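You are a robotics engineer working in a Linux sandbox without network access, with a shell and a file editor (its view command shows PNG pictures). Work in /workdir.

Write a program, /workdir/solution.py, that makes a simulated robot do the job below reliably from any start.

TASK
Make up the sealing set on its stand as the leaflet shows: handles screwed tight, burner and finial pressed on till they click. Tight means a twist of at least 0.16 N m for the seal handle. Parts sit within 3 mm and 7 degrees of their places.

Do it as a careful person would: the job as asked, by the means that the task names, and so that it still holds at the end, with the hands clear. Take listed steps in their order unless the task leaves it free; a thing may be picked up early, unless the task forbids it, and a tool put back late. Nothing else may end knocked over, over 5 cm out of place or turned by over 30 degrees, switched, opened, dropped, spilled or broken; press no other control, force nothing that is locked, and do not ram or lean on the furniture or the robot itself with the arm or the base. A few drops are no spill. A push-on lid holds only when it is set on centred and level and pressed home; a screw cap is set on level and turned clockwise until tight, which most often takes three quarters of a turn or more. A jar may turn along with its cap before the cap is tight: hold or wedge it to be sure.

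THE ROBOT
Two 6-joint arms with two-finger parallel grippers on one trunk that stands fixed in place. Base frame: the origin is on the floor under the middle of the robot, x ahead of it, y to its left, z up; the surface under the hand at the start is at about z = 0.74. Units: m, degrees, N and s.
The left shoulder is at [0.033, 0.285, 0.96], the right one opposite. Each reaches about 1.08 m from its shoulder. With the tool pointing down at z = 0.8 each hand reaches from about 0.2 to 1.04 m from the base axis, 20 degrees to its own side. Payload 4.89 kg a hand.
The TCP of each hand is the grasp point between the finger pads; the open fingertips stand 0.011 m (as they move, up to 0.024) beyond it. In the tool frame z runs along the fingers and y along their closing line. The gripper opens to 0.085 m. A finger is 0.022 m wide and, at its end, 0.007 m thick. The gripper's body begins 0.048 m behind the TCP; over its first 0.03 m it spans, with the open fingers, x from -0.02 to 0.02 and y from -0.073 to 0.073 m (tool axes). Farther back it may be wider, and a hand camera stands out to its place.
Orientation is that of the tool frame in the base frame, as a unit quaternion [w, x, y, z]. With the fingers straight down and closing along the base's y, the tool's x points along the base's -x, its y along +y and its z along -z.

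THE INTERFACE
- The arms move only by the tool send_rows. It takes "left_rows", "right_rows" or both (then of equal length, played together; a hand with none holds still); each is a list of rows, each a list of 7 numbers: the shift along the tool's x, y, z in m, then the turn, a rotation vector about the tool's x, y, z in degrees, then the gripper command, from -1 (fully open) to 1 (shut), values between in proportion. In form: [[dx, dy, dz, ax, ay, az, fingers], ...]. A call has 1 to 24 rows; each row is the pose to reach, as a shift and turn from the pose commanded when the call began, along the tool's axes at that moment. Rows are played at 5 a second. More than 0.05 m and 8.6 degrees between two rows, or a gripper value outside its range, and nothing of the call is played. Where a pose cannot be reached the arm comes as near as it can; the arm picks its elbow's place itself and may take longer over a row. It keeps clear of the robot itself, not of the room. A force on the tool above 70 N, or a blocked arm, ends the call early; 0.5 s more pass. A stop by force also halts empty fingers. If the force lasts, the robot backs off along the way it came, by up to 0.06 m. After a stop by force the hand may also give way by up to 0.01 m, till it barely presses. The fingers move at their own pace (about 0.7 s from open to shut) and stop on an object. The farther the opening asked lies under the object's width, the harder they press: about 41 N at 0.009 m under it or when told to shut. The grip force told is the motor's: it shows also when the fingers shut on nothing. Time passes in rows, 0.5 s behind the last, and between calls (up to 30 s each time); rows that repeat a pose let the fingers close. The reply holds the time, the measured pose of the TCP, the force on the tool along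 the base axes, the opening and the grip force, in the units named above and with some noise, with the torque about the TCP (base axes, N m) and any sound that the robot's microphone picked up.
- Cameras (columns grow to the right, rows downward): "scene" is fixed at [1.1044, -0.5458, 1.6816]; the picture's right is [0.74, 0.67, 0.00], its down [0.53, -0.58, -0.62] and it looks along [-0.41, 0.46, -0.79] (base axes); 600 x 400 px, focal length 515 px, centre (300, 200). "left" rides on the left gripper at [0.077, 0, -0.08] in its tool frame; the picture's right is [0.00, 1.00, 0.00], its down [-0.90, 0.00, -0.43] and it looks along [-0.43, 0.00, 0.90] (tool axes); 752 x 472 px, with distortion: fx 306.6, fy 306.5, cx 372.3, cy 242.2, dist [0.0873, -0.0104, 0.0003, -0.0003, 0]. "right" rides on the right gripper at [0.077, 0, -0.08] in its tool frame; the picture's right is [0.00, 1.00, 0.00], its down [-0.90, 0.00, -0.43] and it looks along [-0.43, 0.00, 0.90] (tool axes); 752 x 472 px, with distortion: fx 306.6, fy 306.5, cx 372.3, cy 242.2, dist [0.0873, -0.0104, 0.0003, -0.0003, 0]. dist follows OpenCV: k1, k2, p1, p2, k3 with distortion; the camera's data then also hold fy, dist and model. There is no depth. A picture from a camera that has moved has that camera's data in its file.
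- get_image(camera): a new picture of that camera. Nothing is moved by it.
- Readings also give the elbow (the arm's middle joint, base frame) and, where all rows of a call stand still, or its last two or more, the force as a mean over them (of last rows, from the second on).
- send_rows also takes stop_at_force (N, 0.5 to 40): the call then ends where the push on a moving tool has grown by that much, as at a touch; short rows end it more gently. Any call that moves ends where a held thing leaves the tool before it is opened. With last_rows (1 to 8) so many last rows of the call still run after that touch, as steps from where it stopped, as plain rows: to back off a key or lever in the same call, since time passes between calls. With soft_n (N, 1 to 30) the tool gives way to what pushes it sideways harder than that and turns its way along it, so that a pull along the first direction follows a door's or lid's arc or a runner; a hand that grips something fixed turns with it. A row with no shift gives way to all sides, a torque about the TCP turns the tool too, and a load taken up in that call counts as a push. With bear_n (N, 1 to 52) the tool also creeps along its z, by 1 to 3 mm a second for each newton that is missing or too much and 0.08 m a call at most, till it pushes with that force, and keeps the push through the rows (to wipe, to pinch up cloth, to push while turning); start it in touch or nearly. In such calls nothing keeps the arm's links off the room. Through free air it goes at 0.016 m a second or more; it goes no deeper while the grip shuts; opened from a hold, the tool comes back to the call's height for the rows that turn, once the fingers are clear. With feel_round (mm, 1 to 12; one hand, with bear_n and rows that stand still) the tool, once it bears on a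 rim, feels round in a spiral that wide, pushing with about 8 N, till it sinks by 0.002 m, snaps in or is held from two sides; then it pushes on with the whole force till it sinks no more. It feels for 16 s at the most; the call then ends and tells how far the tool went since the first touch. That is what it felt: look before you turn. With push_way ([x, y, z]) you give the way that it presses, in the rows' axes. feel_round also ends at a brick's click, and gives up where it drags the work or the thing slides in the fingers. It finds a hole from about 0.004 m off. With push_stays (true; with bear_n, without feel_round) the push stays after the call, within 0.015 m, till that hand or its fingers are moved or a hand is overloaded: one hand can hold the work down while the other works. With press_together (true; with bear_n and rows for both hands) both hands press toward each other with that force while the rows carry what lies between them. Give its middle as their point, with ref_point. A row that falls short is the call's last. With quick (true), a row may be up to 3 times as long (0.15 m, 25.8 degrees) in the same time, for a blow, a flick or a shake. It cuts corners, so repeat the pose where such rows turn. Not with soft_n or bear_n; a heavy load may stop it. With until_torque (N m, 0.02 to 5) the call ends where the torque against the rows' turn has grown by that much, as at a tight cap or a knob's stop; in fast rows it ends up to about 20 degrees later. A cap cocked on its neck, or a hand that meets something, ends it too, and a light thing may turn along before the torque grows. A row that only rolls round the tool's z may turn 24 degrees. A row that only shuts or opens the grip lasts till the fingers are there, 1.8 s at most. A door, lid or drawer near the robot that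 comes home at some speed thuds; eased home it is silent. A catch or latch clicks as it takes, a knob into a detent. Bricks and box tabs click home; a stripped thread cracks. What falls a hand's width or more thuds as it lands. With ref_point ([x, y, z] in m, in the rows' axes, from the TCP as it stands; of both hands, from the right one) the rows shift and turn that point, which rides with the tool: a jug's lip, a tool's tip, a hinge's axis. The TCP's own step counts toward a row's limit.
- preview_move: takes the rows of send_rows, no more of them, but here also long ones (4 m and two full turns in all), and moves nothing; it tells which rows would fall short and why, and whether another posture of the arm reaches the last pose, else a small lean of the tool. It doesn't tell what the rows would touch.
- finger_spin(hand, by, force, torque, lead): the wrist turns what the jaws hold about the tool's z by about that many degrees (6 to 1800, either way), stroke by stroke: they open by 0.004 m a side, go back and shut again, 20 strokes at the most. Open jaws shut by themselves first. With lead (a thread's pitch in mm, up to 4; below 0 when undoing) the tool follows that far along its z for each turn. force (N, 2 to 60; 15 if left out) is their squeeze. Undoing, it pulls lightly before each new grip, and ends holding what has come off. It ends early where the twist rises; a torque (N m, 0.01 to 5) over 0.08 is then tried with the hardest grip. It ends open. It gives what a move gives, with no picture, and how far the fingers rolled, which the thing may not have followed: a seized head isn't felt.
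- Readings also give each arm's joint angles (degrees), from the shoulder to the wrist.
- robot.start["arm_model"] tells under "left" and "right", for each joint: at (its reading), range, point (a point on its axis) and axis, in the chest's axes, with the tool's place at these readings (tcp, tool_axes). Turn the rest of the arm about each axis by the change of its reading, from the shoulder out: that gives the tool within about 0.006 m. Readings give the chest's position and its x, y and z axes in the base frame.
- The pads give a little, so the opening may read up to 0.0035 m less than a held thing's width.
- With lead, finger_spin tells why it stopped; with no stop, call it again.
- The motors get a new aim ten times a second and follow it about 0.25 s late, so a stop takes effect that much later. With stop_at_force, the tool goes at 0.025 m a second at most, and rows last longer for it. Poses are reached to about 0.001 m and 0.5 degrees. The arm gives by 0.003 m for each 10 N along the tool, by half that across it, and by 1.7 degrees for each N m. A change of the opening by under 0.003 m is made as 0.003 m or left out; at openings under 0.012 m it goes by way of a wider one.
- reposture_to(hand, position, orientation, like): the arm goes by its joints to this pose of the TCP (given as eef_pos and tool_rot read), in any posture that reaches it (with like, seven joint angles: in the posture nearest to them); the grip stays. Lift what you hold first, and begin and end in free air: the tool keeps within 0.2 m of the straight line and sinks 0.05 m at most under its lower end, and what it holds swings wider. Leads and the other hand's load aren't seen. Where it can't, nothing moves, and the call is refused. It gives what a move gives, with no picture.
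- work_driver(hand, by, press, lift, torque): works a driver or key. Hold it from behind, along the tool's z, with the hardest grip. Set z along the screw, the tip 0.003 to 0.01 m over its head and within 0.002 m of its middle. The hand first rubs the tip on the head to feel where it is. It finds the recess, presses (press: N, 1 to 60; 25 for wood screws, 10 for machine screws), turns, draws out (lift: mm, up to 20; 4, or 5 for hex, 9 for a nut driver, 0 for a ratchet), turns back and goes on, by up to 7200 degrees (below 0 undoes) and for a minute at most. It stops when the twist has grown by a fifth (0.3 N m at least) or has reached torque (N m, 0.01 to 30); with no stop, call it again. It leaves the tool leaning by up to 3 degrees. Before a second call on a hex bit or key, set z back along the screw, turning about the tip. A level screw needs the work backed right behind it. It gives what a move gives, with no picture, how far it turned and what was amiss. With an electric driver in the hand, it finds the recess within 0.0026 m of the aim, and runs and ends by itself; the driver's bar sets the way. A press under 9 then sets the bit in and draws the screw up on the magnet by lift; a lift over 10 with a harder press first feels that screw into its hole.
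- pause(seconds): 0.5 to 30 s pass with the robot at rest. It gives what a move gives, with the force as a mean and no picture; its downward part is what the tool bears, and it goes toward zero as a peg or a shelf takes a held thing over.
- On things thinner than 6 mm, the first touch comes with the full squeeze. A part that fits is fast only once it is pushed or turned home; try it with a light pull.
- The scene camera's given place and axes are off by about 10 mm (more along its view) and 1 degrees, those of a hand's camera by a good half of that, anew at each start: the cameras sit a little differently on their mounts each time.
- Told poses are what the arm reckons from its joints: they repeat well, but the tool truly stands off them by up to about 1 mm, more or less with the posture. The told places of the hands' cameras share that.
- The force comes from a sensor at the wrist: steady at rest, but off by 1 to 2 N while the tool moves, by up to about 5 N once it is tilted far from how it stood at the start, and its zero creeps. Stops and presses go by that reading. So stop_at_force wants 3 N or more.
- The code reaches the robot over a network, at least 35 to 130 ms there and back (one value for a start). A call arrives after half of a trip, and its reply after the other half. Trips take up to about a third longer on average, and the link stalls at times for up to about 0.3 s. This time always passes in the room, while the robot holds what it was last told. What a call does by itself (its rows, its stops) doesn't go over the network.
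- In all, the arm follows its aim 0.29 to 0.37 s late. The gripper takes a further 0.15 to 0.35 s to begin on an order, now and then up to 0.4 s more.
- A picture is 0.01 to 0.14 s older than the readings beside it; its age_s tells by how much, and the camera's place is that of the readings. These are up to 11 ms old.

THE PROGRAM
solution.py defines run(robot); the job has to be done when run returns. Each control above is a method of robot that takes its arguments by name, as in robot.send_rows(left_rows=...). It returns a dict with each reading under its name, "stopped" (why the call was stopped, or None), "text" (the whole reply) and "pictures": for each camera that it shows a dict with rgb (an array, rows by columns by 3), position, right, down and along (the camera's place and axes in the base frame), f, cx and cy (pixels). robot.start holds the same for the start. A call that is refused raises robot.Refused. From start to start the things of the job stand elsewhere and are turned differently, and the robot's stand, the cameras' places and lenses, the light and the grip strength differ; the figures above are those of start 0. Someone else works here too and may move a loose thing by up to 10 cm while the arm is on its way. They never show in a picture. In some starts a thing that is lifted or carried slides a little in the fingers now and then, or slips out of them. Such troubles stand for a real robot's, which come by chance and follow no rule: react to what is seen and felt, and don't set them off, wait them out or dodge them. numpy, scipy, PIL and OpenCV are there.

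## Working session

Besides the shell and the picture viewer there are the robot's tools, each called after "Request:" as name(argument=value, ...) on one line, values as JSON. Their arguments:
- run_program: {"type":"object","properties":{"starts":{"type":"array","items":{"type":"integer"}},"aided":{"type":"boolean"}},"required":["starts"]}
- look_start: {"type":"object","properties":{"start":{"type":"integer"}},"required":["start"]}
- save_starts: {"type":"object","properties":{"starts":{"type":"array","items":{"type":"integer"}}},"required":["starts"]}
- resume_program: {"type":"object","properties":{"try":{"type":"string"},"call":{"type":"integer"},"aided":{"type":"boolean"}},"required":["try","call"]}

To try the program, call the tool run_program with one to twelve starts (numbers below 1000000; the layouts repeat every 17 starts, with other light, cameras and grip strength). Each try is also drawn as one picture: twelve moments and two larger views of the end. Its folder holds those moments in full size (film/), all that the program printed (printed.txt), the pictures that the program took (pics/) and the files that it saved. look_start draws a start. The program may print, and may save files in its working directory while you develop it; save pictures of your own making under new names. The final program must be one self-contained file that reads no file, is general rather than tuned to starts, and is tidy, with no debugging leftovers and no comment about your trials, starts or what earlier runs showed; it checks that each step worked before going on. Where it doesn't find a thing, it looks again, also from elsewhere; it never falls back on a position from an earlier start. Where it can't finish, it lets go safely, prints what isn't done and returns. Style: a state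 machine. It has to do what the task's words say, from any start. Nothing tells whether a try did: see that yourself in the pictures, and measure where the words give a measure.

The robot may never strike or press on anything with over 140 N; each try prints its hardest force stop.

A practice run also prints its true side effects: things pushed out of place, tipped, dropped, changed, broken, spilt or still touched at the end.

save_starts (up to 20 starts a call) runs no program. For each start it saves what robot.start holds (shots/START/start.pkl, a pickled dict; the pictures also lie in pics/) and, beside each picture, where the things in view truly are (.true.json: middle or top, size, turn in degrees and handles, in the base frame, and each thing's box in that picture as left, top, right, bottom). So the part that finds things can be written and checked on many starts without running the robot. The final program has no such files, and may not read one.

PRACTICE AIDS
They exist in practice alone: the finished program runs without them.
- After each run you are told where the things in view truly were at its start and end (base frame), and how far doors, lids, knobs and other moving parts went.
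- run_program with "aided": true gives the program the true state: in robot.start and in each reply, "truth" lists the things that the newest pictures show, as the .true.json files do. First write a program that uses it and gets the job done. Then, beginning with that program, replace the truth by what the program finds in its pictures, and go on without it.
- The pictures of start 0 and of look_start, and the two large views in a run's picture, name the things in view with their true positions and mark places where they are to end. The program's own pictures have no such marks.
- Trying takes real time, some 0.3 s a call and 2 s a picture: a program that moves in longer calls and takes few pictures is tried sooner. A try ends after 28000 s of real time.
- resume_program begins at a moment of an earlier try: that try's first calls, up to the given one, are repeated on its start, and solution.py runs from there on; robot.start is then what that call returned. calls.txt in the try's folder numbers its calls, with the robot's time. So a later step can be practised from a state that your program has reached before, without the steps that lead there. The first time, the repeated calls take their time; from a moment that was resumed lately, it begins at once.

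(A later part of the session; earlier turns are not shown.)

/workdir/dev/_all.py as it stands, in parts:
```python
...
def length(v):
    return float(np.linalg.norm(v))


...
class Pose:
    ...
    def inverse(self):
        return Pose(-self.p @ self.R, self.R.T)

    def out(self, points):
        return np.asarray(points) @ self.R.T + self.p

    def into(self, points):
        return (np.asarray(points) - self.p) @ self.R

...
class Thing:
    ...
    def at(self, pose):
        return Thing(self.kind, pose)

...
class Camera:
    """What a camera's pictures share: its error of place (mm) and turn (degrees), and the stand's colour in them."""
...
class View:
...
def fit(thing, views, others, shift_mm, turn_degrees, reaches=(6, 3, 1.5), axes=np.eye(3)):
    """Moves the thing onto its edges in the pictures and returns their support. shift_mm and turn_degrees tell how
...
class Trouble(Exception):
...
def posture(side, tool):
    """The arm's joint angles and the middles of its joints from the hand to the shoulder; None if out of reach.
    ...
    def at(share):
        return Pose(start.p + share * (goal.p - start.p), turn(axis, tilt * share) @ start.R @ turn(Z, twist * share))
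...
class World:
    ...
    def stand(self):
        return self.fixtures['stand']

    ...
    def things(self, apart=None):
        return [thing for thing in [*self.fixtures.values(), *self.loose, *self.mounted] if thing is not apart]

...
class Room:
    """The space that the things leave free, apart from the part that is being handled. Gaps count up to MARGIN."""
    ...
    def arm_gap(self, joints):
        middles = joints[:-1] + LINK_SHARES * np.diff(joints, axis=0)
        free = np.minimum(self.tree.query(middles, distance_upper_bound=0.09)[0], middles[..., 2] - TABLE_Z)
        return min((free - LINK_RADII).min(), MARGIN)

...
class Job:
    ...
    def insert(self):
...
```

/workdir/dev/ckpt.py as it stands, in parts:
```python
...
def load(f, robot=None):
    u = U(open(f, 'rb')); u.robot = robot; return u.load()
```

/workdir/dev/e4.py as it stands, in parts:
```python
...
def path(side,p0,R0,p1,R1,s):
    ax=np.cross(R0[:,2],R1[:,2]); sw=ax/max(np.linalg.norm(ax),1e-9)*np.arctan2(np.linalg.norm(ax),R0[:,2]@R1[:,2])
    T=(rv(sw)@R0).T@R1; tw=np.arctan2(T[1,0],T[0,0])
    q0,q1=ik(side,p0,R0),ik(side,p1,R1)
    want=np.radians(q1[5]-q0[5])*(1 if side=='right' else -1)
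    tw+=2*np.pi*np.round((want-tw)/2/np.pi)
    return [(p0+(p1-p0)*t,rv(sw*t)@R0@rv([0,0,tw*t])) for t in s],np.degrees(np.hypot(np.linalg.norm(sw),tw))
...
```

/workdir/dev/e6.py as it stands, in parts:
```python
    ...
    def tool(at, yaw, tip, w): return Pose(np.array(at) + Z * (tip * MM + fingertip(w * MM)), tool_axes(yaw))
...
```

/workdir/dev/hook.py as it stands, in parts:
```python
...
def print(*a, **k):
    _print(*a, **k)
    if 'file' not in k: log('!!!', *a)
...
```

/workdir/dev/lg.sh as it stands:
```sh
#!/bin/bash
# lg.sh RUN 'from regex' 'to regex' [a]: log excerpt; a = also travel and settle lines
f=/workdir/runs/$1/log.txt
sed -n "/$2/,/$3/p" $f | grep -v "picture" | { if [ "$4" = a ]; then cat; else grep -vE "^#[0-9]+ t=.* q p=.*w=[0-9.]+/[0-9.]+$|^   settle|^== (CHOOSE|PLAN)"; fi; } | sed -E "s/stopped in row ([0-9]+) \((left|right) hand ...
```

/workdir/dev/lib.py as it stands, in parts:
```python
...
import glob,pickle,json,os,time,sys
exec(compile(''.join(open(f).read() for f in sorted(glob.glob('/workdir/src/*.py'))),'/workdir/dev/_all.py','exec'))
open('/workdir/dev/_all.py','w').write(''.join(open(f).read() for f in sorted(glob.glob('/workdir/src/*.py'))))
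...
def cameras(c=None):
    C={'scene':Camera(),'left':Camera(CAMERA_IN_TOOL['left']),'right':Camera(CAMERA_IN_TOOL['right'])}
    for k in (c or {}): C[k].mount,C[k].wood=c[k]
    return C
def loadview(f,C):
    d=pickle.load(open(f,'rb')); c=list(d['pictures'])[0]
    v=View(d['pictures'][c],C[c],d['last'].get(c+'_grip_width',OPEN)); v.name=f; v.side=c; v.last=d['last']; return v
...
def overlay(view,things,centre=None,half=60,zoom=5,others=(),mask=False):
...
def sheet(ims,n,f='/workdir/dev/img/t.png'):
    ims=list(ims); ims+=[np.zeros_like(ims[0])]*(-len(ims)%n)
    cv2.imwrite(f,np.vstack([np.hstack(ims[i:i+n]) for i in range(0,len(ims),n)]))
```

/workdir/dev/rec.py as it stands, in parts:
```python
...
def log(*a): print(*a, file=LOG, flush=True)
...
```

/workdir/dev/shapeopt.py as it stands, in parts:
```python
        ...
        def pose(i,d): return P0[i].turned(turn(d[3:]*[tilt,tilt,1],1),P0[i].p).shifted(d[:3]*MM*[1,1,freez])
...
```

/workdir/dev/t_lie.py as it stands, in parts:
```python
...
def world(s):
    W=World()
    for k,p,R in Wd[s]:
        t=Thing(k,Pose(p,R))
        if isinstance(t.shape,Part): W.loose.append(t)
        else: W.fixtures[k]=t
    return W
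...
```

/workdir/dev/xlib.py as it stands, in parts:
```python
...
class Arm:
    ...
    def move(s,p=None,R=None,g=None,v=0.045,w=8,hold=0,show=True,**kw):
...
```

```bash
cd /workdir && W=190 dev/lg.sh 014_start1 'PLAN .handle 2' 'PLAN .lamp' | awk 'NR<48 || /==|plan|fit_|!!!|bear/' | head -90
```

```text
 plan_step 0.1s: right cost 0.1 pitch 0 tip [ 0. 0. 45.] open 35.1 final True pick [ 607.04 -311.84 745. ] yaw 0.0 goal [640.47 -47.53 799.51] yaw -168.3
== APPROACH [handle 2] after call 160
== GRASP [handle 2] after call 162
#164 t=322.4 r 9 {sf5} p=[ 607.8 -310.4 813.7] F=[-0.4, 0.1, -0.4] T=[-0.02, -0.08, 0.0] w=36.1/0.0
#165 t=323.8 r 1 {} p=[ 607.8 -310.4 813.9] F=[-0.1, 0.4, -0.1] T=[-0.03, -0.05, 0.0] w=27.7/51.1
== CARRY [handle 2] after call 166
 fit_held 0.0s: d=[ 0.02 -0.04 -0.77] turn=[ 0.27 0. -0. ] sup=(0.8991475105285645, 139)
 refit_stand 0.0s: True [677.4 -92.18 740.01] yaw 0.7
 fit_seated 0.0s: die like 0.81 d=[0.22 0.11 0. ] at [-36.18 45.06 14. ]
== INSERT [handle 2] after call 168
#170 t=332.6 r 4 {sf4} p=[640.5 -47.4 868.4] F=[-0.1, 0.2, 0.3] T=[-0.09, -0.04, -0.01] w=27.7/50.7 STOP4
== SCREW [handle 2] after call 170
#171 t=337.3 r 16 {'until_torque': 0.1} p=[640.7 -47.2 867.1] F=[1.6, -1.5, -1.0] T=[-0.04, -0.14, 0.01] w=27.7/51.4
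#172 t=338.6 r 1 {} p=[640.7 -47.2 867.1] F=[-0.2, 0.1, -0.1] T=[0.0, -0.03, -0.01] w=34.7/0.0
#173 t=342.9 r 18 {} p=[640.5 -47.5 867.1] F=[-0.3, -0.1, -0.7] T=[0.02, -0.04, 0.0] w=34.7/0.1
#174 t=344.4 r 1 {} p=[640.5 -47.5 867.2] F=[-0.1, 0.1, -0.2] T=[0.01, -0.03, 0.02] w=27.2/50.0
#175 t=348.4 r 16 {'until_torque': 0.1} p=[640.5 -47.3 866.1] F=[-1.3, 0.6, -0.5] T=[0.1, 0.03, 0.03] w=27.2/51.2
#176 t=349.7 r 1 {} p=[640.6 -47.3 866.1] F=[0.0, 0.3, -0.6] T=[-0.03, -0.01, 0.0] w=36.1/0.0
#177 t=354.1 r 18 {} p=[640.7 -47.1 866.1] F=[-0.4, 0.4, -0.7] T=[-0.04, -0.07, -0.01] w=36.1/0.0
#178 t=355.6 r 1 {} p=[640.7 -47.1 866.2] F=[0.0, 0.5, -0.5] T=[0.01, -0.03, -0.02] w=27.7/50.9
#179 t=361.6 r 16 {'until_torque': 0.1} p=[640.4 -47.3 865.2] F=[-0.1, 0.3, -0.5] T=[-0.01, -0.09, 0.04] w=27.7/50.9
#180 t=362.9 r 1 {} p=[640.4 -47.3 865.2] F=[-0.5, 0.1, -0.3] T=[-0.01, -0.08, 0.01] w=34.7/0.0
#181 t=367.2 r 18 {} p=[640.4 -47.2 865.5] F=[0.0, -0.1, -0.7] T=[0.02, 0.0, 0.0] w=34.7/0.1
#182 t=368.7 r 1 {} p=[640.5 -47.3 865.6] F=[0.2, -0.1, -0.5] T=[-0.01, 0.03, 0.0] w=27.7/51.3
#183 t=372.6 r 16 {'until_torque': 0.1} p=[641. -47.4 864.3] F=[0.1, -0.1, -0.8] T=[-0.04, -0.07, 0.01] w=27.7/50.9
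#184 t=373.7 r 1 {} p=[641. -47.3 864.3] F=[0.0, 0.4, -0.9] T=[-0.09, -0.01, -0.02] w=36.1/0.0
#185 t=378.0 r 18 {} p=[640.6 -47.4 864.8] F=[-0.1, 0.4, -0.9] T=[-0.06, -0.05, -0.02] w=36.1/0.0
#186 t=379.3 r 1 {} p=[640.6 -47.4 864.7] F=[0.1, 0.5, -0.8] T=[-0.02, -0.01, -0.01] w=27.2/51.3
#187 t=384.8 r 16 {'until_torque': 0.1} p=[640.7 -47.5 863.6] F=[-0.3, -0.2, -0.5] T=[0.02, -0.04, 0.02] w=27.2/51.3
#188 t=386.1 r 1 {} p=[640.7 -47.5 863.6] F=[-0.5, -0.1, -0.6] T=[0.01, -0.06, 0.0] w=36.1/0.0
#189 t=390.4 r 18 {} p=[640.8 -47.3 863.8] F=[0.1, -0.1, -0.9] T=[0.03, -0.03, -0.01] w=36.1/0.0
#190 t=391.9 r 1 {} p=[640.8 -47.4 863.9] F=[-0.2, 0.2, -0.5] T=[0.03, -0.01, 0.01] w=27.7/50.6
#191 t=396.2 r 16 {'until_torque': 0.1} p=[640.4 -47.3 862.9] F=[0.1, 0.0, -0.3] T=[0.02, -0.01, 0.03] w=27.7/50.9
#192 t=397.6 r 1 {} p=[640.4 -47.2 863.1] F=[0.2, -0.2, -0.4] T=[0.04, 0.02, -0.01] w=36.1/0.1
#193 t=401.9 r 18 {} p=[640.4 -46.9 863. ] F=[-0.4, -0.3, -1.0] T=[0.04, -0.07, 0.0] w=36.1/0.2
#194 t=403.4 r 1 {} p=[640.5 -46.9 863.1] F=[0.1, -0.1, -0.6] T=[0.05, -0.02, 0.0] w=27.7/50.8
#195 t=406.1 r 16 {'until_torque': 0.1} p=[640.4 -47.3 862.6] F=[-0.4, 0.6, -0.5] T=[0.11, -0.06, -0.19] w=27.2/50.3 stopped in row 9 (right hand): the torque grew by the amount asked; the c
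#196 t=407.4 r 3 {} p=[640.3 -47.4 862.6] F=[-0.4, -0.8, -0.3] T=[0.03, 0.02, -0.02] w=27.2/50.6
#197 t=408.7 r 3 {} p=[640.3 -47.2 862.7] F=[0.0, 0.1, -0.4] T=[0.03, 0.05, 0.23] w=27.2/50.7
#198 t=410.0 r 3 {} p=[640.5 -47.2 862.7] F=[-0.3, -0.4, -1.1] T=[0.01, -0.11, 0.27] w=27.2/50.6
#199 t=411.3 r 1 {} p=[640.5 -47.2 862.7] F=[-0.7, 0.3, -1.0] T=[-0.03, -0.12, -0.01] w=36.1/0.1
== CHECK [handle 2] after call 200
 fit_seated 0.0s: handle like 0.95 d=[-0.55 -0.78 0.31] at [-36.33 44.62 52.31]
 plan_step 10.7s: right cost 18.1 pitch 90 tip [ 3. 0. 52.] open 36.7 final False pick [ 536.26 -265.47 750.65] tilt 86.0 az 18 yaw -61.5 goal [ 663.48 -352.18 755.65] tilt 86.0 az 0 yaw 0.0
== APPROACH [handle 3] after call 201
== GRASP [handle 3] after call 203
#205 t=431.0 r 14 {sf5} p=[ 582.8 -243.9 773.6] F=[0.0, 0.3, -1.5] T=[-0.12, -0.03, -0.05] w=36.1/0.0
== CARRY [handle 3] after call 207
 fit_held 0.0s: d=[ 0.07 0.03 -1.08] turn=[-0. -0.01 -0. ] sup=(0.7987805008888245, 164)
== SET_DOWN [handle 3] after call 209
 plan_step 4.4s: right cost 10.1 pitch 45 tip [ 3. 0. 52.] open 36.7 final False pick [ 663.48 -352.18 755.65] tilt 86.0 az 0 yaw 0.0 goal [ 697.4 -352.18 745. ] yaw -45.0
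== APPROACH [handle 3] after call 213
== GRASP [handle 3] after call 215
== CARRY [handle 3] after call 219
 fit_held 0.0s: d=[ 0.02 -0.06 0.77] turn=[ 0.07 0. -0. ] sup=(0.7045454382896423, 132)
== SET_DOWN [handle 3] after call 221
 plan_step 0.0s: right cost 0.2 pitch 0 tip [ 0. 0. 45.] open 35.1 final True pick [ 697.4 -352.18 745. ] yaw -0.0 goal [703.33 -46.81 799.51] yaw -176.3
== APPROACH [handle 3] after call 225
== GRASP [handle 3] after call 227
== CARRY [handle 3] after call 231
 fit_held 0.0s: d=[ 0.01 0.01 -1.08] turn=[ 0.11 0.02 -0. ] sup=(0.8920863270759583, 139)
 refit_stand 0.0s: True [677.48 -92.66 740.01] yaw 0.7
 fit_seated 0.0s: die like 0.81 d=[0.21 0.04 0. ] at [26.72 45.07 14. ]
== INSERT [handle 3] after call 233
== SCREW [handle 3] after call 235
== CHECK [handle 3] after call 265
 fit_seated 0.0s: handle like 0.96 d=[-1.05 -0.24 -0.13] at [25.9 45.06 51.87]
```

View /workdir/runs/014_start1/film.png

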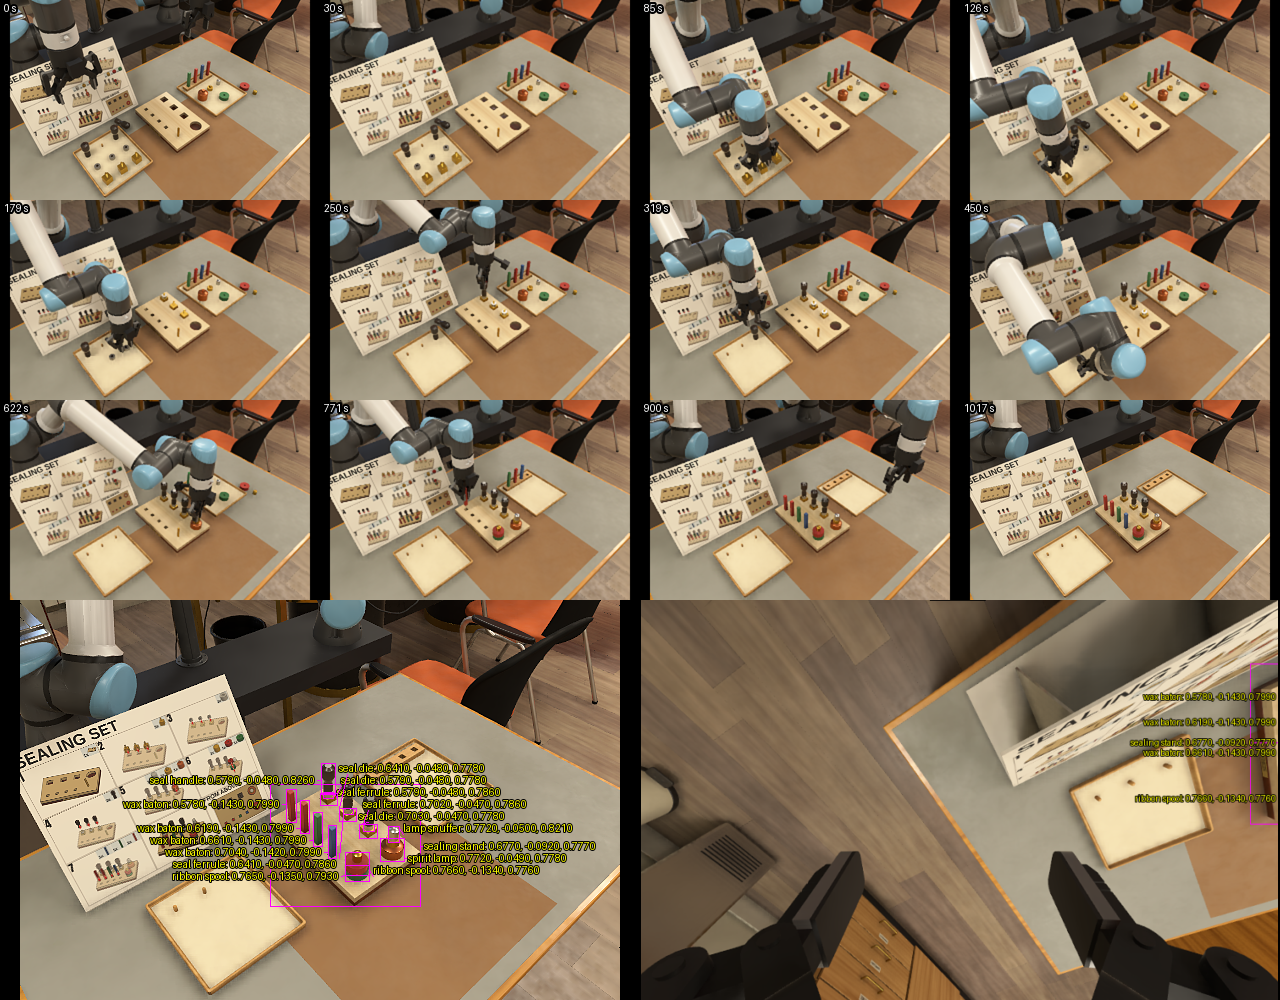

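```bash
cd /workdir && W=175 dev/lg.sh 014_start1 'PLAN .lamp' 'APPROACH .ferrule' | grep -vE "refit_stand|== (APPROACH|CARRY|GRASP|CHECK)| r 1 \{\}| l 1 \{\}|sf5" | sed -E 's/ T=\[[^]]*\]//; s/ pick .*//'
```

```text
 plan_step 2.8s: right cost 1.0 pitch 0 tip [ 0. 0. 20.] open 52.7 final True
 fit_held 0.0s: d=[ 0.01 -0.07 -0.5 ] turn=[-0.1 -0. -0. ] sup=(0.7238348722457886, 205)
== INSERT [lamp] after call 274
#276 t=582.3 r 8 {sf4} p=[771.5 -49.4 796.6] F=[-0.6, 0.2, 0.5] w=43.1/49.6 STOP8
 fit_seated 0.0s: lamp like 0.89 d=[-0.42 0.22 1.03] at [93.87 42.72 15.03]
 plan_step 0.9s: right cost 2.7 pitch 0 tip [0. 0. 4.] open 35.0 final True
 fit_held 0.0s: d=[-0. 0.02 0.25] turn=[ 0.01 0. -0. ] sup=(0.8726791739463806, 135)
 fit_seated 0.0s: lamp like 0.84 d=[ 0.35 -0.13 0. ] at [94.22 42.59 14. ]
== INSERT [burner] after call 287
#289 t=603.5 r 5 {sf4} p=[771. -50. 824.] F=[-0.4, 0.3, 0.5] w=25.5/50.8 STOP5
== PRESS [burner] after call 291
 plan_fastening 0.1s: right cost 0.0 pitch 0 tip [ 0. 0. 15.5] open 19.4 final True
 fit_seated 0.0s: burner like 0.84 d=[0.2 0.02 0.09] at [93.86 41.96 56.09]
#297 t=614.3 r 4 {sf4} p=[770.6 -50. 835.6] F=[0.0, 0.4, 0.3] w=12.0/50.6 STOP3
#298 t=616.2 r 6 {'bear_n': 15, } p=[770.9 -49.8 835.4] F=[-2.2, 0.2, 14.4] w=12.0/50.6
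#299 t=618.1 r 6 {'bear_n': 25, } p=[771.4 -49.9 835.3] F=[-4.7, -0.4, 25.4] w=12.0/50.5
#300 t=620.0 r 6 {'bear_n': 35, } p=[771.7 -49.7 832.3] F=[-6.6, -1.6, 34.6] w=12.0/51.0 heard: snap
 fit_seated 0.0s: burner like 0.89 d=[-0.04 0.37 1.61] at [93.82 42.33 55.61]
 plan_step 1.1s: right cost 1.8 pitch 0 tip [0. 0. 6.] open 27.8 final True
 fit_held 0.0s: d=[ 0. 0.08 -0.43] turn=[-0. 0. -0.] sup=(0.8636363744735718, 66)
 fit_seated 0.0s: burner like 0.83 d=[0.71 0.33 0. ] at [94.53 42.65 54. ]
== INSERT [snuffer] after call 311
#313 t=642.9 r 8 {sf4} p=[772.1 -50. 838.7] F=[-0.2, 0.5, 0.0] w=18.5/50.4 STOP8
 fit_seated 0.0s: snuffer like 0.98 d=[-0.19 0.12 0.93] at [94.57 42.15 68.93]
 plan_step 1.2s: right cost 1.6 pitch 0 tip [0. 0. 6.] open 51.0 final True
 fit_held 0.0s: d=[ 0.07 -0.02 0.15] turn=[-0.02 -0.03 0. ] sup=(0.8968043923377991, 173)
== INSERT [green spool] after call 324
#326 t=668.5 r 18 {sf4} p=[ 765.7 -134.4 796.9] F=[-0.4, 0.5, 0.2] w=39.2/50.1 STOP18
 fit_seated 0.0s: green spool like 0.99 d=[-0.28 -0.33 0.59] at [ 87.98 -42.46 28.59]
 plan_step 4.1s: left cost 4.0 pitch 0 tip [0. 0. 6.] open 51.0 final True
 fit_held 0.0s: d=[-0.01 -0.08 -0.29] turn=[-0.04 -0.02 0. ] sup=(0.840569794178009, 175)
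== INSERT [red spool] after call 338
#340 t=700.6 l 13 {sf4} p=[ 763.1 -133.9 814.5] F=[0.7, -0.3, 1.6] w=38.1/49.6 STOP13
 fit_seated 0.0s: red spool like 0.93 d=[0.35 0.05 0.07] at [ 87.42 -43.12 45.07]
 plan_step 0.7s: left cost 3.1 pitch 0 tip [0. 0. 4.] open 26.6 final True
 fit_held 0.0s: d=[0. 0.03 0.06] turn=[-0. 0. 0.] sup=(0.7530126571655273, 73)
== INSERT [finial] after call 351
#353 t=723.6 l 6 {sf4} p=[ 764.7 -134.4 840.1] F=[0.4, 0.2, 0.3] w=17.6/50.4 STOP5
#354 t=730.4 l 4 {'bear_n': 10, 'feel_round': 3, } p=[ 764.2 -134.2 833.6] F=[1.0, -0.5, 1.5] w=17.6/50.8 the left tool went since the first touch: [-0.000
#355 t=731.3 l 1 {sf4} p=[ 764.2 -134.3 833.5] F=[0.6, -0.3, 4.4] w=17.6/50.6
== PRESS [finial] after call 357
 plan_fastening 0.1s: right cost 1.5 pitch 0 tip [ 0. 0. 21.] open 0.0 final True
 fit_seated 0.0s: finial like 0.94 d=[ 0.16 -0.89 0.2 ] at [ 87.73 -43.85 66.2 ]
#364 t=747.5 r 4 {sf4} p=[ 765.2 -135.5 848.7] F=[-0.4, 0.6, 0.9] w=0.0/40.9 STOP4
#365 t=749.5 r 6 {'bear_n': 15, } p=[ 765.9 -135.5 848.3] F=[-1.9, 0.5, 15.2] w=0.0/41.2
#366 t=751.4 r 6 {'bear_n': 25, } p=[ 765.6 -135.7 847.3] F=[-4.9, 0.4, 25.0] w=0.0/40.3 heard: snap
 fit_seated 0.0s: finial like 0.58 d=[-0.06 -0.03 0.4 ] at [ 87.67 -43.88 64.9 ]
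 plan_step 0.4s: right cost 0.6 pitch 0 tip [ 0. 0. 32.] open 21.0 final True
 fit_held 0.0s: d=[-0.01 -0.04 0.44] turn=[0.02 0. 0.01] sup=(0.9126213788986206, 103)
== INSERT [baton 1 (red)] after call 377
#379 t=775.1 r 8 {sf4} p=[ 577.7 -143.6 811.1] F=[-0.3, 0.6, 0.3] w=12.0/50.5 STOP8
 fit_seated 0.0s: red baton like 0.98 d=[ 0.05 0.3 -1.39] at [-99.5 -49.86 12.61]
 plan_step 0.0s: right cost 0.6 pitch 0 tip [ 0. 0. 32.] open 21.0 final True
 fit_held 0.0s: d=[-0.01 0.02 -0.78] turn=[ 0.13 0. -0.02] sup=(0.8662306666374207, 103)
== INSERT [baton 2 (red)] after call 390
#392 t=798.2 r 8 {sf4} p=[ 619.7 -142.8 810.5] F=[-0.2, 0.5, 0.5] w=12.0/50.7 STOP8
 fit_seated 0.0s: red baton like 0.86 d=[ 0.05 -0.09 -1.46] at [-57.55 -49.79 12.54]
 plan_step 0.4s: right cost 0.5 pitch 0 tip [ 0. 0. 32.] open 21.0 final True
 fit_held 0.0s: d=[-0.01 -0.05 0.25] turn=[ 0.07 0.01 -0.02] sup=(0.9292576909065247, 103)
== INSERT [baton 3 (green)] after call 403
#405 t=820.7 r 8 {sf4} p=[ 661.6 -142.7 822.8] F=[-0.2, 0.8, -0.7] w=12.0/50.7 STOP5
#406 t=828.4 r 4 {'bear_n': 10, 'feel_round': 3, } p=[ 658.3 -143.9 810.5] F=[0.2, 0.4, 0.8] w=12.0/50.2 the right tool went since the first touch: [-0.
#407 t=829.4 r 1 {sf4} p=[ 658.3 -143.9 810.5] F=[0.4, 0.4, 0.0] w=12.0/51.0 STOP1
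 fit_seated 0.0s: green baton like 0.95 d=[ 0.09 0.11 -0.34] at [-16.06 -49.89 13.66]
 plan_step 0.4s: right cost 0.5 pitch 0 tip [ 0. 0. 32.] open 21.0 final True
 fit_held 0.0s: d=[-0.01 -0.01 0.06] turn=[0.07 0. 0. ] sup=(0.8816492557525635, 103)
== INSERT [baton 4 (blue)] after call 418
#420 t=852.9 r 8 {sf4} p=[ 703.8 -142.9 811.1] F=[-0.2, 0.2, 0.4] w=12.0/50.7 STOP8
 fit_seated 0.0s: blue baton like 0.76 d=[0.06 0.09 0.53] at [ 26.06 -50.19 14.53]
== INSPECT [baton 4 (blue)] after call 423
 fit_seated 0.0s: die like 0.93 d=[ 0.23 -0.65 0.01] at [-97.89 44.84 14.01]
 fit_seated 0.0s: die like 0.93 d=[ 0.06 -0.1 -0.65] at [-36.12 44.96 13.35]
 fit_seated 0.0s: die like 0.87 d=[-0.34 0.11 -0.77] at [26.37 45.19 13.23]
 fit_seated 0.0s: ferrule like 0.0 d=[ 0.28 -0.27 0.65] at [-97.91 45.2 40.65]
 fit_seated 0.0s: ferrule like 0.0 d=[0.2 0.29 0.43] at [-35.95 45.2 40.43]
 fit_seated 0.0s: ferrule like 0.0 d=[0.02 0.2 1.13] at [26.61 45.01 41.13]
 fit_seated 0.0s: handle like 0.96 d=[0.75 0.1 0.17] at [-98.01 44.98 52.17]
 fit_seated 0.0s: handle like 0.93 d=[0.18 0.33 0.1 ] at [-36.15 44.95 52.1 ]
 fit_seated 0.0s: handle like 0.96 d=[-0.18 -0. -0.2 ] at [25.72 45.06 51.8 ]
 fit_seated 0.0s: lamp like 0.81 d=[-0.39 0.26 2.13] at [93.83 42.86 16.13]
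 fit_seated 0.0s: burner like 0.97 d=[ 0.03 0.07 -0.39] at [94.57 42.72 53.61]
 fit_seated 0.0s: snuffer like 0.72 d=[-0.51 -0.33 -1.62] at [94.06 41.82 66.38]
 fit_seated 0.0s: green spool like 0.0 d=[0.05 0.25 1.31] at [ 88.03 -42.22 29.31]
 fit_seated 0.0s: red spool like 0.96 d=[-0.37 -0.1 0.59] at [ 87.04 -43.21 45.59]
 fit_seated 0.0s: finial like 0.84 d=[0.16 0.57 0.26] at [ 87.84 -43.31 64.76]
 fit_seated 0.0s: red baton like 0.91 d=[ 0.11 -0.15 0.39] at [-99.4 -50.01 14.39]
 fit_seated 0.0s: red baton like 0.95 d=[-0.46 -0. 0.11] at [-58.01 -49.79 14.11]
 fit_seated 0.0s: green baton like 0.94 d=[ 0.01 -0.12 -0.4 ] at [-16.05 -50.01 13.6 ]
 fit_seated 0.0s: blue baton like 0.93 d=[-0.09 -0.01 -1.15] at [ 25.97 -50.2 12.85]
== FIND [ferrule 1] after call 429
 find_tray 0.1s: lamp tray True [655.41 165.35 740. ] yaw 1.7
 search 1.4s missing {'ferrule': 2, 'green spool': 1}
 ferrule [887.44 112.12 750.45] tilt 90.0 az 91 yaw 90.9
 plan_step 12.4s: left cost 16.0 pitch 90 tip [-3. 0. 6.] open 30.0 final False
```

```bash
cd /workdir && W=200 dev/lg.sh 014_start14 'PLAN .lamp' 'FIND' a | grep -v "^#" | head -20; grep -n "picture" runs/014_start14/log.txt | tail -5 | head -2; echo; W=200 dev/lg.sh 014_start12 'PLAN .burner' 'FIND' a | grep -v "^#" | head -12; echo; W=330 dev/lg.sh 014_start12 'PLAN .handle 3' 'RECOVER' | grep -vE "sf5| 1 \{\}" | head -24;  echo; W=200 dev/lg.sh 014_start0 'SURVEY' 'PLAN .die 1' | head -20;  grep -B6 "not clearly" runs/014_start0/log.txt | cut -c1-200
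```

```text
== PLAN [lamp] after call 254
 plan_step 2.4s: right cost 1.1 pitch 0 tip [ 0. 0. 20.] open 52.7 final True pick [722.49 143.5 745. ] yaw 30.0 goal [702.03 25.82 753.99] yaw 45.2
== APPROACH [lamp] after call 254
 settle 0.0s: lamp like 0.91 d=[0.08 0.3 0. ] tilt 0
 settle 0.0s: green spool like 0.92 d=[-0.01 0.01 0. ] tilt 0
 settle 0.0s: lamp like 0.91 d=[-0. 0. 0.] tilt 0
 settle 0.0s: burner like 0.87 d=[ 0.13 -0.13 0. ] tilt 0
 settle 0.0s: green baton like 0.22 d=[ 0.66 -0.12 0. ] tilt 0
 settle 0.0s: blue baton like 0.86 d=[ 0.58 -0.56 0. ] tilt 0
 settle 0.0s: red baton like 0.6 d=[0.53 0.32 0. ] tilt 0
!!! lamp, APPROACH: a green baton nearby is not where it was
== RECOVER [lamp] after call 256
== FIND [lamp] after call 258
== PLAN [lamp] after call 264
 plan_step 1.4s: right cost 1.1 pitch 0 tip [ 0. 0. 20.] open 52.7 final True pick [722.65 143.55 745. ] yaw 30.0 goal [702. 25.74 753.99] yaw 45.2
== APPROACH [lamp] after call 264
 settle 0.0s: lamp like 0.92 d=[0.02 0.02 0. ] tilt 0
 settle 0.0s: green spool like 0.92 d=[ 0.07 -0.24 0. ] tilt 0
 settle 0.0s: lamp like 0.92 d=[0. 0. 0.] tilt 0
 settle 0.0s: burner like 0.87 d=[ 0.22 -0.36 0. ] tilt 0
702:#326 picture right
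716:#330 picture right

== PLAN [burner] after call 298
 plan_step 0.6s: left cost 2.8 pitch 0 tip [0. 0. 4.] open 35.0 final True pick [723.39 259.05 745. ] yaw 0.0 goal [715.61 80.14 796.02] yaw -38.7
== APPROACH [burner] after call 298
 settle 0.0s: burner like 0.64 d=[-0.07 -0.1 0. ] tilt 0
 settle 0.0s: snuffer like 0.0 d=[-0.12 -0.19 0. ] tilt 0
 settle 0.0s: burner like 0.64 d=[-0. 0. 0.] tilt 0
 settle 0.0s: blue baton like 0.64 d=[ 0.12 -0.13 0. ] tilt 0
 settle 0.0s: red baton like 0.76 d=[ 0.06 -0.11 0. ] tilt 0
 settle 0.0s: green baton like 0.73 d=[-0.51 0.41 0. ] tilt 0
 settle 0.0s: red baton like 0.69 d=[0.31 0.27 0. ] tilt 0
!!! burner, APPROACH: a snuffer nearby is not where it was
== RECOVER [burner] after call 300

 plan_step 5.8s: right cost 10.1 pitch 45 tip [ 3. 0. 52.] open 36.7 final False pick [ 648.83 -287.71 755.65] tilt 86.0 az 1 yaw 0.9 goal [ 744.58 -259.52 745. ] yaw 30.0
== APPROACH [handle 3] after call 201
== GRASP [handle 3] after call 203
== CARRY [handle 3] after call 207
#208 t=458.0 r 10 q p=[ 731.5 -267. 839.9] F=[2.6, 0.1, 0.2] T=[-0.05, 0.26, 0.07] w=0.0/34.9 stopped in row 9 (right hand): the held thing left the tool; the commanded pose is now the measured one
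!!! handle 3, CARRY: the right arm was stopped on its way
== RECOVER [handle 3] after call 208
 plan_step 9.6s: right cost 14.8 pitch 90 tip [ 6. 0. 50.] open 36.7 final False pick [ 703.09 -257.73 755.65] tilt 86.0 az -3 yaw -3.4 goal [ 698.62 -297.87 755.65] tilt 86.0 az -40 yaw -40.0
== APPROACH [handle 3] after call 217
== GRASP [handle 3] after call 219
== CARRY [handle 3] after call 223
 fit_held 0.0s: d=[ 0.04 0.24 -0.39] turn=[-0. -0.01 -0. ] sup=(0.8165527582168579, 153)
== SET_DOWN [handle 3] after call 225
#227 t=501.4 r 5 {sf4} p=[ 735.8 -328.9 776.8] F=[1.3, 0.6, 0.7] T=[-0.08, 0.17, -0.04] w=27.6/43.7 STOP5
 plan_step 5.7s: right cost 10.2 pitch 45 tip [ 3. 0. 52.] open 36.7 final False pick [ 698.62 -297.87 755.65] tilt 86.0 az -40 yaw -40.0 goal [ 704.6 -239.68 745. ] yaw 45.0
== APPROACH [handle 3] after call 229
== GRASP [handle 3] after call 231
== CARRY [handle 3] after call 235
 fit_held 0.0s: d=[-0.01 0.1 -0.74] turn=[ 0.05 -0. 0. ] sup=(0.8931297659873962, 131)
== SET_DOWN [handle 3] after call 237
#239 t=526.8 r 5 {sf4} p=[ 695.1 -249.2 813.9] F=[3.1, 0.9, 1.4] T=[-0.15, 0.26, 0.1] w=27.2/43.8 the right forearm leant on something, up to 22 N STOP5
 plan_step 0.1s: right cost 0.1 pitch 0 tip [ 0. 0. 45.] open 35.1 final True pick [ 704.6 -239.68 745. ] yaw -0.0 goal [703.77 12.38 799.52] yaw -170.7
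== APPROACH [handle 3] after call 241
== GRASP [handle 3] after call 243

== SURVEY [] after call 0
 find_tray 0.0s: seal tray True [ 718.22 -293.84 740. ] yaw -3.0
 find_leaflet 0.2s: [ 538.7 -343.11 740. ] tilt 60.0 az -5 yaw 84.8
 calibrate 0.2s: True [-2.8 4.11 2.11 0.09 0.61 -0.15] [759.07 -35.64 740.81] yaw -167.2 wood [224.57 195.89 146.55]
 find_tray 0.1s: seal tray True [ 721.9 -292.02 740. ] yaw -2.6
 find_leaflet 0.5s: [ 566.92 -351.9 740. ] tilt 60.0 az -6 yaw 84.0
 find_tray 0.0s: lamp tray False [720.1 447.1 740. ] yaw -5.3
 calibrate 0.2s: True [ -1.24 3.09 -13.2 0.52 -0.13 -0.43] [758.77 -35.28 740.02] yaw -166.9 wood [231.77 203.48 155.29]
 find_tray 0.1s: lamp tray False [720.1 447.1 740. ] yaw -5.3
!!! survey, SURVEY: the lamp tray is not in sight
== RECOVER [] after call 38
== SURVEY [] after call 38
 find_tray 0.0s: seal tray True [ 721.99 -292.65 740. ] yaw -2.6
 find_leaflet 0.2s: [ 538.36 -338.77 740. ] tilt 60.0 az -5 yaw 85.1
 calibrate 0.2s: True [-2.19 4.04 2.4 0.09 0.53 -0.36] [759.08 -35.64 740.51] yaw -167.0 wood [213.85 184.66 136.19]
 find_tray 0.1s: seal tray True [ 722.08 -292.28 740. ] yaw -2.4
 find_leaflet 0.4s: [ 567.59 -353.9 740. ] tilt 60.0 az -6 yaw 83.9
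 find_tray 0.0s: lamp tray True [717.71 241.59 740. ] yaw -5.2
 calibrate 0.2s: True [ -0.91 3.89 -13.79 0.61 -0.2 -0.28] [758.68 -35.38 740.78] yaw -167.1 wood [228.88 198.62 150.58]
 find_tray 0.1s: lamp tray True [717.4 241.92 740. ] yaw -5.3
#95 t=153.0 send_r r 5 q p=[ 788.2 -294.7  806.4] F=[0.4, 0.2, -2.0] T=[-0.01, 0.05, 0.0] w=25.9/41.0
== CARRY [die 2] after call 95
#96 t=155.3 send_r r 8 q p=[804.3 -71.3 835.8] F=[0.3, -0.4, -1.1] T=[0.05, 0.02, 0.0] w=25.9/40.7
#97 picture right
   fit_held 0.0s: d=[-0.01  0.43 -0.2 ] turn=[ 0.02  0.01 -0.03] sup=(0.82844078540802, 148)
   refit_stand 0.0s: False [759.16 -35.55 740.78] tilt 0.0 az 0 yaw -167.0
!!! die 2, CARRY: the stand is not clearly seen
```

```bash
cd /workdir && cat > dev/ck.py <<'EOF'
"""loads a checkpoint and views of a run with the current src"""
import sys; sys.path.insert(0,'/workdir/dev')
import lib, ckpt
from lib import *
ckpt.NS = lib.__dict__
class J: pass
def job(run, n):
    fs = sorted(f for f in glob.glob(f'/workdir/runs/{run}/ck[0-9]*.pkl') if int(f[-8:-4]) <= n)
    name, d = ckpt.load(fs[-1]); j = Job.__new__(Job); j.__dict__ = d; j.state = name; return j
def view(run, n, j=None):
    j = j or job(run, n + 12)
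    C = {h.side: h.camera for h in j.hands}; C['scene'] = Camera()
    return loadview(f'/workdir/runs/{run}/v{n:04d}.pkl', C)
def label(im, s): cv2.putText(im, str(s), (4, 18), 0, .6, (255, 0, 255), 2); return im
EOF
cat > dev/t2.py <<'EOF'
from ck import *
ims=[]
for run,n in (('014_start14',256),('014_start12',300),('014_start0',97)):
    j=job(run,n-1); v=view(run,n,j); ims.append(label(overlay(v,j.world.things(),zoom=1,mask=True),n))
j=job('014_start0',80)
ns=[int(l.split()[0][1:]) for l in open('/workdir/runs/014_start0/log.txt') if 'picture left' in l]
print(ns[:9]); ims.append(overlay(view('014_start0',ns[0],j),[],zoom=1))
sheet(ims,2)
EOF
cd dev && python t2.py
```

```text
[23, 25, 27, 29, 31, 34, 36, 38, 60]
```

View /workdir/dev/img/t.png

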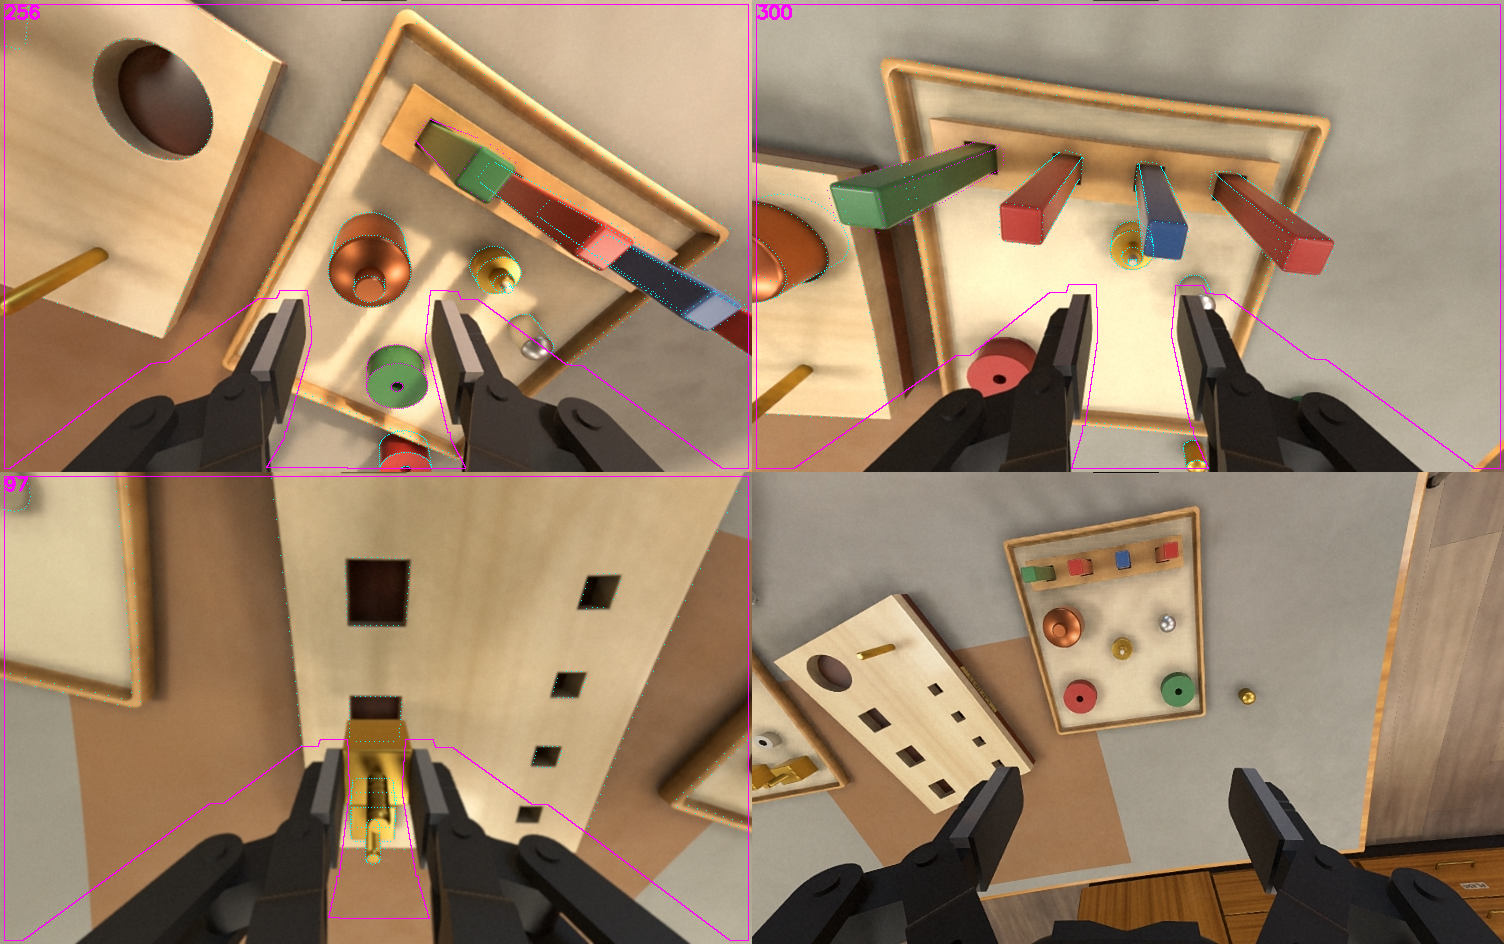

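```bash
cd /workdir && sed -n '/== CARRY .die 2/,/== INSERT/p' runs/014_start0/log.txt | cut -c1-180; cat > dev/t2.py <<'EOF'
from ck import *
# how far the camera moved between the last reading and the picture's told place, and the pictures' ages
for run in ('014_start0','014_start1','014_start12','014_start14'):
    j=job(run,9999); out=[]
    for f in sorted(glob.glob(f'/workdir/runs/{run}/v*.pkl')):
        d=pickle.load(open(f,'rb')); c=list(d['pictures'])[0]
        if c=='scene': continue
        v=View(d['pictures'][c],cameras()[c]); L=d['last']; w,x,y,z=L[c+'_tool_rot']; P=Pose(L[c+'_eef_pos'],Rotation.from_quat([x,y,z,w]).as_matrix())
        out.append((length(v.tool.p-P.p)*1000, np.degrees(Rotation.from_matrix(v.tool.R@P.R.T).magnitude()), int(f[-8:-4])))
    o=np.array(out); print(run,len(o),np.percentile(o[:,0],[50,90,100]),np.percentile(o[:,1],[50,90,100]),[(int(a[2]),round(a[0],1),round(a[1],2)) for a in o if a[0]>1 or a[1]>0.3][:12])
print({k:v for k,v in d['pictures'][c].items() if k!='rgb'}, [k for k in d])
j=job('014_start0',96)
for n in (97,):
    v=view('014_start0',n,j); s=j.world.stand.at(j.world.stand.pose); p=j.move.part; p.pose=v.tool@j.held; v.carried=[p]
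    print(fit(s,[v],j.world.loose+j.world.mounted,(2,2,0),(0,0,1),(4,2.5,1.5)),(s.pose.p-j.world.stand.pose.p)*1000)
    s=j.world.stand.at(j.world.stand.pose);print(fit(s,[v],j.world.loose+j.world.mounted,(2,2,2),(0,0,1),(4,2.5,1.5)),(s.pose.p-j.world.stand.pose.p)*1000)
    s=j.world.stand.at(j.world.stand.pose);print(fit(s,[v],j.world.loose+j.world.mounted,(2,2,2),(1,1,1),(4,2.5,1.5)),(s.pose.p-j.world.stand.pose.p)*1000, s.tilt)
EOF
cd dev; python t2.py
```

```text
== CARRY [die 2] after call 95
#96 t=155.3 send_r r 8 q p=[804.3 -71.3 835.8] F=[0.3, -0.4, -1.1] T=[0.05, 0.02, 0.0] w=25.9/40.7
#97 picture right
   fit_held 0.0s: d=[-0.01  0.43 -0.2 ] turn=[ 0.02  0.01 -0.03] sup=(0.82844078540802, 148)
   refit_stand 0.0s: False [759.16 -35.55 740.78] tilt 0.0 az 0 yaw -167.0
!!! die 2, CARRY: the stand is not clearly seen
== RECOVER [die 2] after call 97
#98 t=156.4 send_r r 2 {} p=[804.3 -71.3 836.1] F=[0.0, -0.3, -1.7] T=[0.03, 0.0, 0.0] w=25.9/40.4
#99 t=158.1 send_r r 5 q p=[804.4 -71.4 856. ] F=[-0.2, -0.2, -1.8] T=[0.02, -0.03, -0.01] w=25.9/40.6
== CARRY [die 2] after call 99
#100 t=159.3 send_r r 3 q p=[804.8 -71.5 835.6] F=[0.4, -0.2, -1.2] T=[0.01, 0.05, 0.0] w=25.9/40.0
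#101 picture right
   fit_held 0.0s: d=[-0.01  0.01  0.02] turn=[ 0.01  0.01 -0.06] sup=(0.8690213561058044, 148)
   refit_stand 0.0s: True [759.7  -35.54 740.78] tilt 0.0 az 0 yaw -167.3
== INSERT [die 2] after call 101
014_start0 139 [0.3  0.51 0.72] [0.11 0.16 0.22] []
014_start1 104 [0.28 0.42 0.72] [0.08 0.11 0.19] []
014_start12 87 [0.29 0.49 0.81] [0.1  0.15 0.23] []
014_start14 80 [0.35 0.59 0.72] [0.14 0.19 0.22] []
{'position': array([0.66, 0.1 , 0.92]), 'right': array([-0.5 ,  0.87,  0.  ]), 'down': array([0.79, 0.45, 0.43]), 'along': array([ 0.37,  0.22, -0.9 ]), 'f': 306.6, 'cx': 372.3, 'cy': 242.2, 'fy': 306.5, 'dist': array([ 0.09, -0.01,  0.  , -0.  ,  0.  ]), 'model': 'radial', 'age_s': 0.027} ['stopped', 'text', 'taken', 'pictures', 'last']
(0.4935064911842346, 154) [ 0.59 -0.05  0.  ]
(0.9155844449996948, 154) [ 0.75  0.39 -1.13]
(0.9155844449996948, 154) [ 0.75  0.4  -1.14] 0.1146265470092159
```

```bash
cd /workdir && grep -h "leant\|touch" runs/014_*/log.txt | grep -v "first touch" | cut -c1-250; sed -n '/after call 229/,/after call 241/p' runs/014_start12/log.txt | cut -c1-200; cat > dev/t3.py <<'EOF'
from ck import *
j=job('014_start12',237)
v=view('014_start12',237,j); print(v.last['right_joint angles'],v.last['right_elbow'])
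h=j.hand; R=Room(j.world,j.move.part)
for tool in (h.aim, j.move.goal@j.held.inverse()):
    a,J=posture('right',tool); print(a,'\n',J*1000,R.arm_gap(J)*1000)
L=j.world.fixtures['leaflet']; print(L.pose.out(np.array([[-.213,0,0],[.213,0,0],[.213,.3,0],[-.213,.3,0]]))*1000); print(L.pose.into(J)*1000)
sheet([overlay(view('014_start12',n,j),j.world.fixtures.values(),zoom=1) for n in [int(l.split()[0][1:]) for l in open('/workdir/runs/014_start12/log.txt') if 'picture right' in l][:1]]+[overlay(v,j.world.fixtures.values(),zoom=1)],2)
EOF
cd dev; python t3.py; ls ../runs/014_start12/film
```

```text
#214 t=450.2 send_r r 9 q p=[ 781.  -352.7  832.7] F=[-3.2, 0.8, 1.8] T=[-0.07, -0.5, 0.08] w=37.2/0.0 the right upper arm leant on something, up to 6 N
#216 t=451.5 send_r r 2 q p=[ 780.9 -352.7  832.7] F=[-3.3, 0.7, 1.7] T=[-0.05, -0.51, 0.07] w=37.2/0.0 the right upper arm leant on something, up to 6 N
#217 t=455.4 send_r r 16 {'stop_at_force': 5} p=[ 731.8 -352.2  774.4] F=[-2.6, 1.1, 1.4] T=[-0.09, -0.42, 0.11] w=37.2/0.2 the right upper arm leant on something, up to 7 N
#239 t=526.8 send_r r 5 {'stop_at_force': 4} p=[ 695.1 -249.2  813.9] F=[3.1, 0.9, 1.4] T=[-0.15, 0.26, 0.1] w=27.2/43.8 the right forearm leant on something, up to 22 N stopped in row 5 (right hand): the force on the tool changed by as much as was a
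== CHOOSE [handle 3] after call 229
== PLAN [handle 3] after call 229
   plan_step 5.7s: right cost 10.2 pitch 45 tip [ 3.  0. 52.] open 36.7 final False pick [ 698.62 -297.87  755.65] tilt 86.0 az -40 yaw -40.0 goal [ 704.6  -239.68  745.  ] tilt 0.0 az 0 yaw 45.0
== APPROACH [handle 3] after call 229
#230 t=512.6 send_r r 9 q p=[ 788.9 -373.3  832.2] F=[1.3, 0.1, -0.3] T=[-0.03, 0.16, 0.12] w=36.8/0.0
#231 picture right
   settle 0.0s: handle like 0.76 d=[0.43 0.35 0.  ] tilt 86
   settle 0.0s: handle like 0.76 d=[-0.06 -0.04  0.  ] tilt 86
== GRASP [handle 3] after call 231
#232 t=513.8 send_r r 2 q p=[ 789.8 -372.8  832.5] F=[1.1, 0.9, -0.5] T=[-0.07, 0.13, 0.15] w=36.8/0.1
#233 t=517.7 send_r r 16 {'stop_at_force': 5} p=[ 751.1 -340.6  775.1] F=[1.8, 0.7, 0.5] T=[-0.09, 0.14, 0.16] w=36.8/0.1
#234 t=519.2 send_r r 1 {} p=[ 750.9 -340.8  774.2] F=[2.1, 0.9, 0.3] T=[-0.12, 0.18, 0.21] w=27.2/44.1
#235 t=520.9 send_r r 5 q p=[ 751.2 -340.7  794.7] F=[0.9, 0.7, 0.2] T=[-0.11, 0.04, 0.09] w=27.2/43.9
== CARRY [handle 3] after call 235
#236 t=523.5 send_r r 9 q p=[ 694.8 -249.8  838.7] F=[2.8, 0.1, -0.4] T=[-0.03, 0.26, 0.15] w=27.2/44.1
#237 picture right
   fit_held 0.0s: d=[-0.01  0.1  -0.74] turn=[ 0.05 -0.    0.  ] sup=(0.8931297659873962, 131)
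== SET_DOWN [handle 3] after call 237
#238 t=524.9 send_r r 3 q p=[ 695.7 -249.4  825.8] F=[2.3, 0.8, -0.1] T=[-0.13, 0.26, 0.08] w=27.2/43.7
#239 t=526.8 send_r r 5 {'stop_at_force': 4} p=[ 695.1 -249.2  813.9] F=[3.1, 0.9, 1.4] T=[-0.15, 0.26, 0.1] w=27.2/43.8 the right forearm leant on something, up to 22 N stopped in row 5 (right hand):
#240 t=528.1 send_r r 1 {} p=[ 695.  -249.2  813.8] F=[2.3, 1.1, 0.4] T=[-0.17, 0.26, 0.06] w=36.8/0.1
#241 t=529.8 send_r r 5 q p=[ 670.3 -274.   849.1] F=[2.0, 1.0, 0.1] T=[-0.13, 0.21, 0.04] w=36.8/0.0
== CHOOSE [handle 3] after call 241
[-9.5, 34.1, 0.0, 119.6, 183.7, 55.1, -44.8] [0.2958, -0.4518, 1.312]
[ -9.54  34.22 119.59 183.92  54.85 -44.8 ] 
 [[ 628.84 -315.46  932.04]
 [ 573.85 -370.45 1009.84]
 [ 488.54 -356.12  959.68]
 [ 465.35 -494.18  959.68]
 [ 295.71 -459.6  1311.42]
 [ 318.57 -323.51 1311.42]
 [  82.86 -283.91  960.  ]] 15.0
[ -9.51  37.86 119.35 187.3   54.81 -44.79] 
 [[ 629.38 -315.25  906.51]
 [ 574.46 -370.33  984.3 ]
 [ 489.12 -356.03  934.17]
 [ 465.99 -494.1   934.17]
 [ 317.23 -463.1  1295.56]
 [ 340.03 -326.99 1295.56]
 [  82.8  -283.9   960.  ]] 13.910498192184138
[[ 509.91 -469.6   740.  ]
 [ 599.44  -53.11  740.  ]
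 [ 452.79  -21.59  999.81]
 [ 363.26 -438.07  999.81]]
[[ -36.99  102.02  156.32]
 [-102.38  190.45  158.73]
 [-106.34  190.25   58.81]
 [-246.19  187.05   64.36]
 [-247.14  576.01  113.46]
 [-109.28  579.16  107.99]
 [-121.21  418.82 -285.42]]
00_0s.png
01_19s.png
02_44s.png
03_112s.png
04_145s.png
05_191s.png
06_240s.png
07_313s.png
08_392s.png
09_546s.png
10_675s.png
11_795s.png
```

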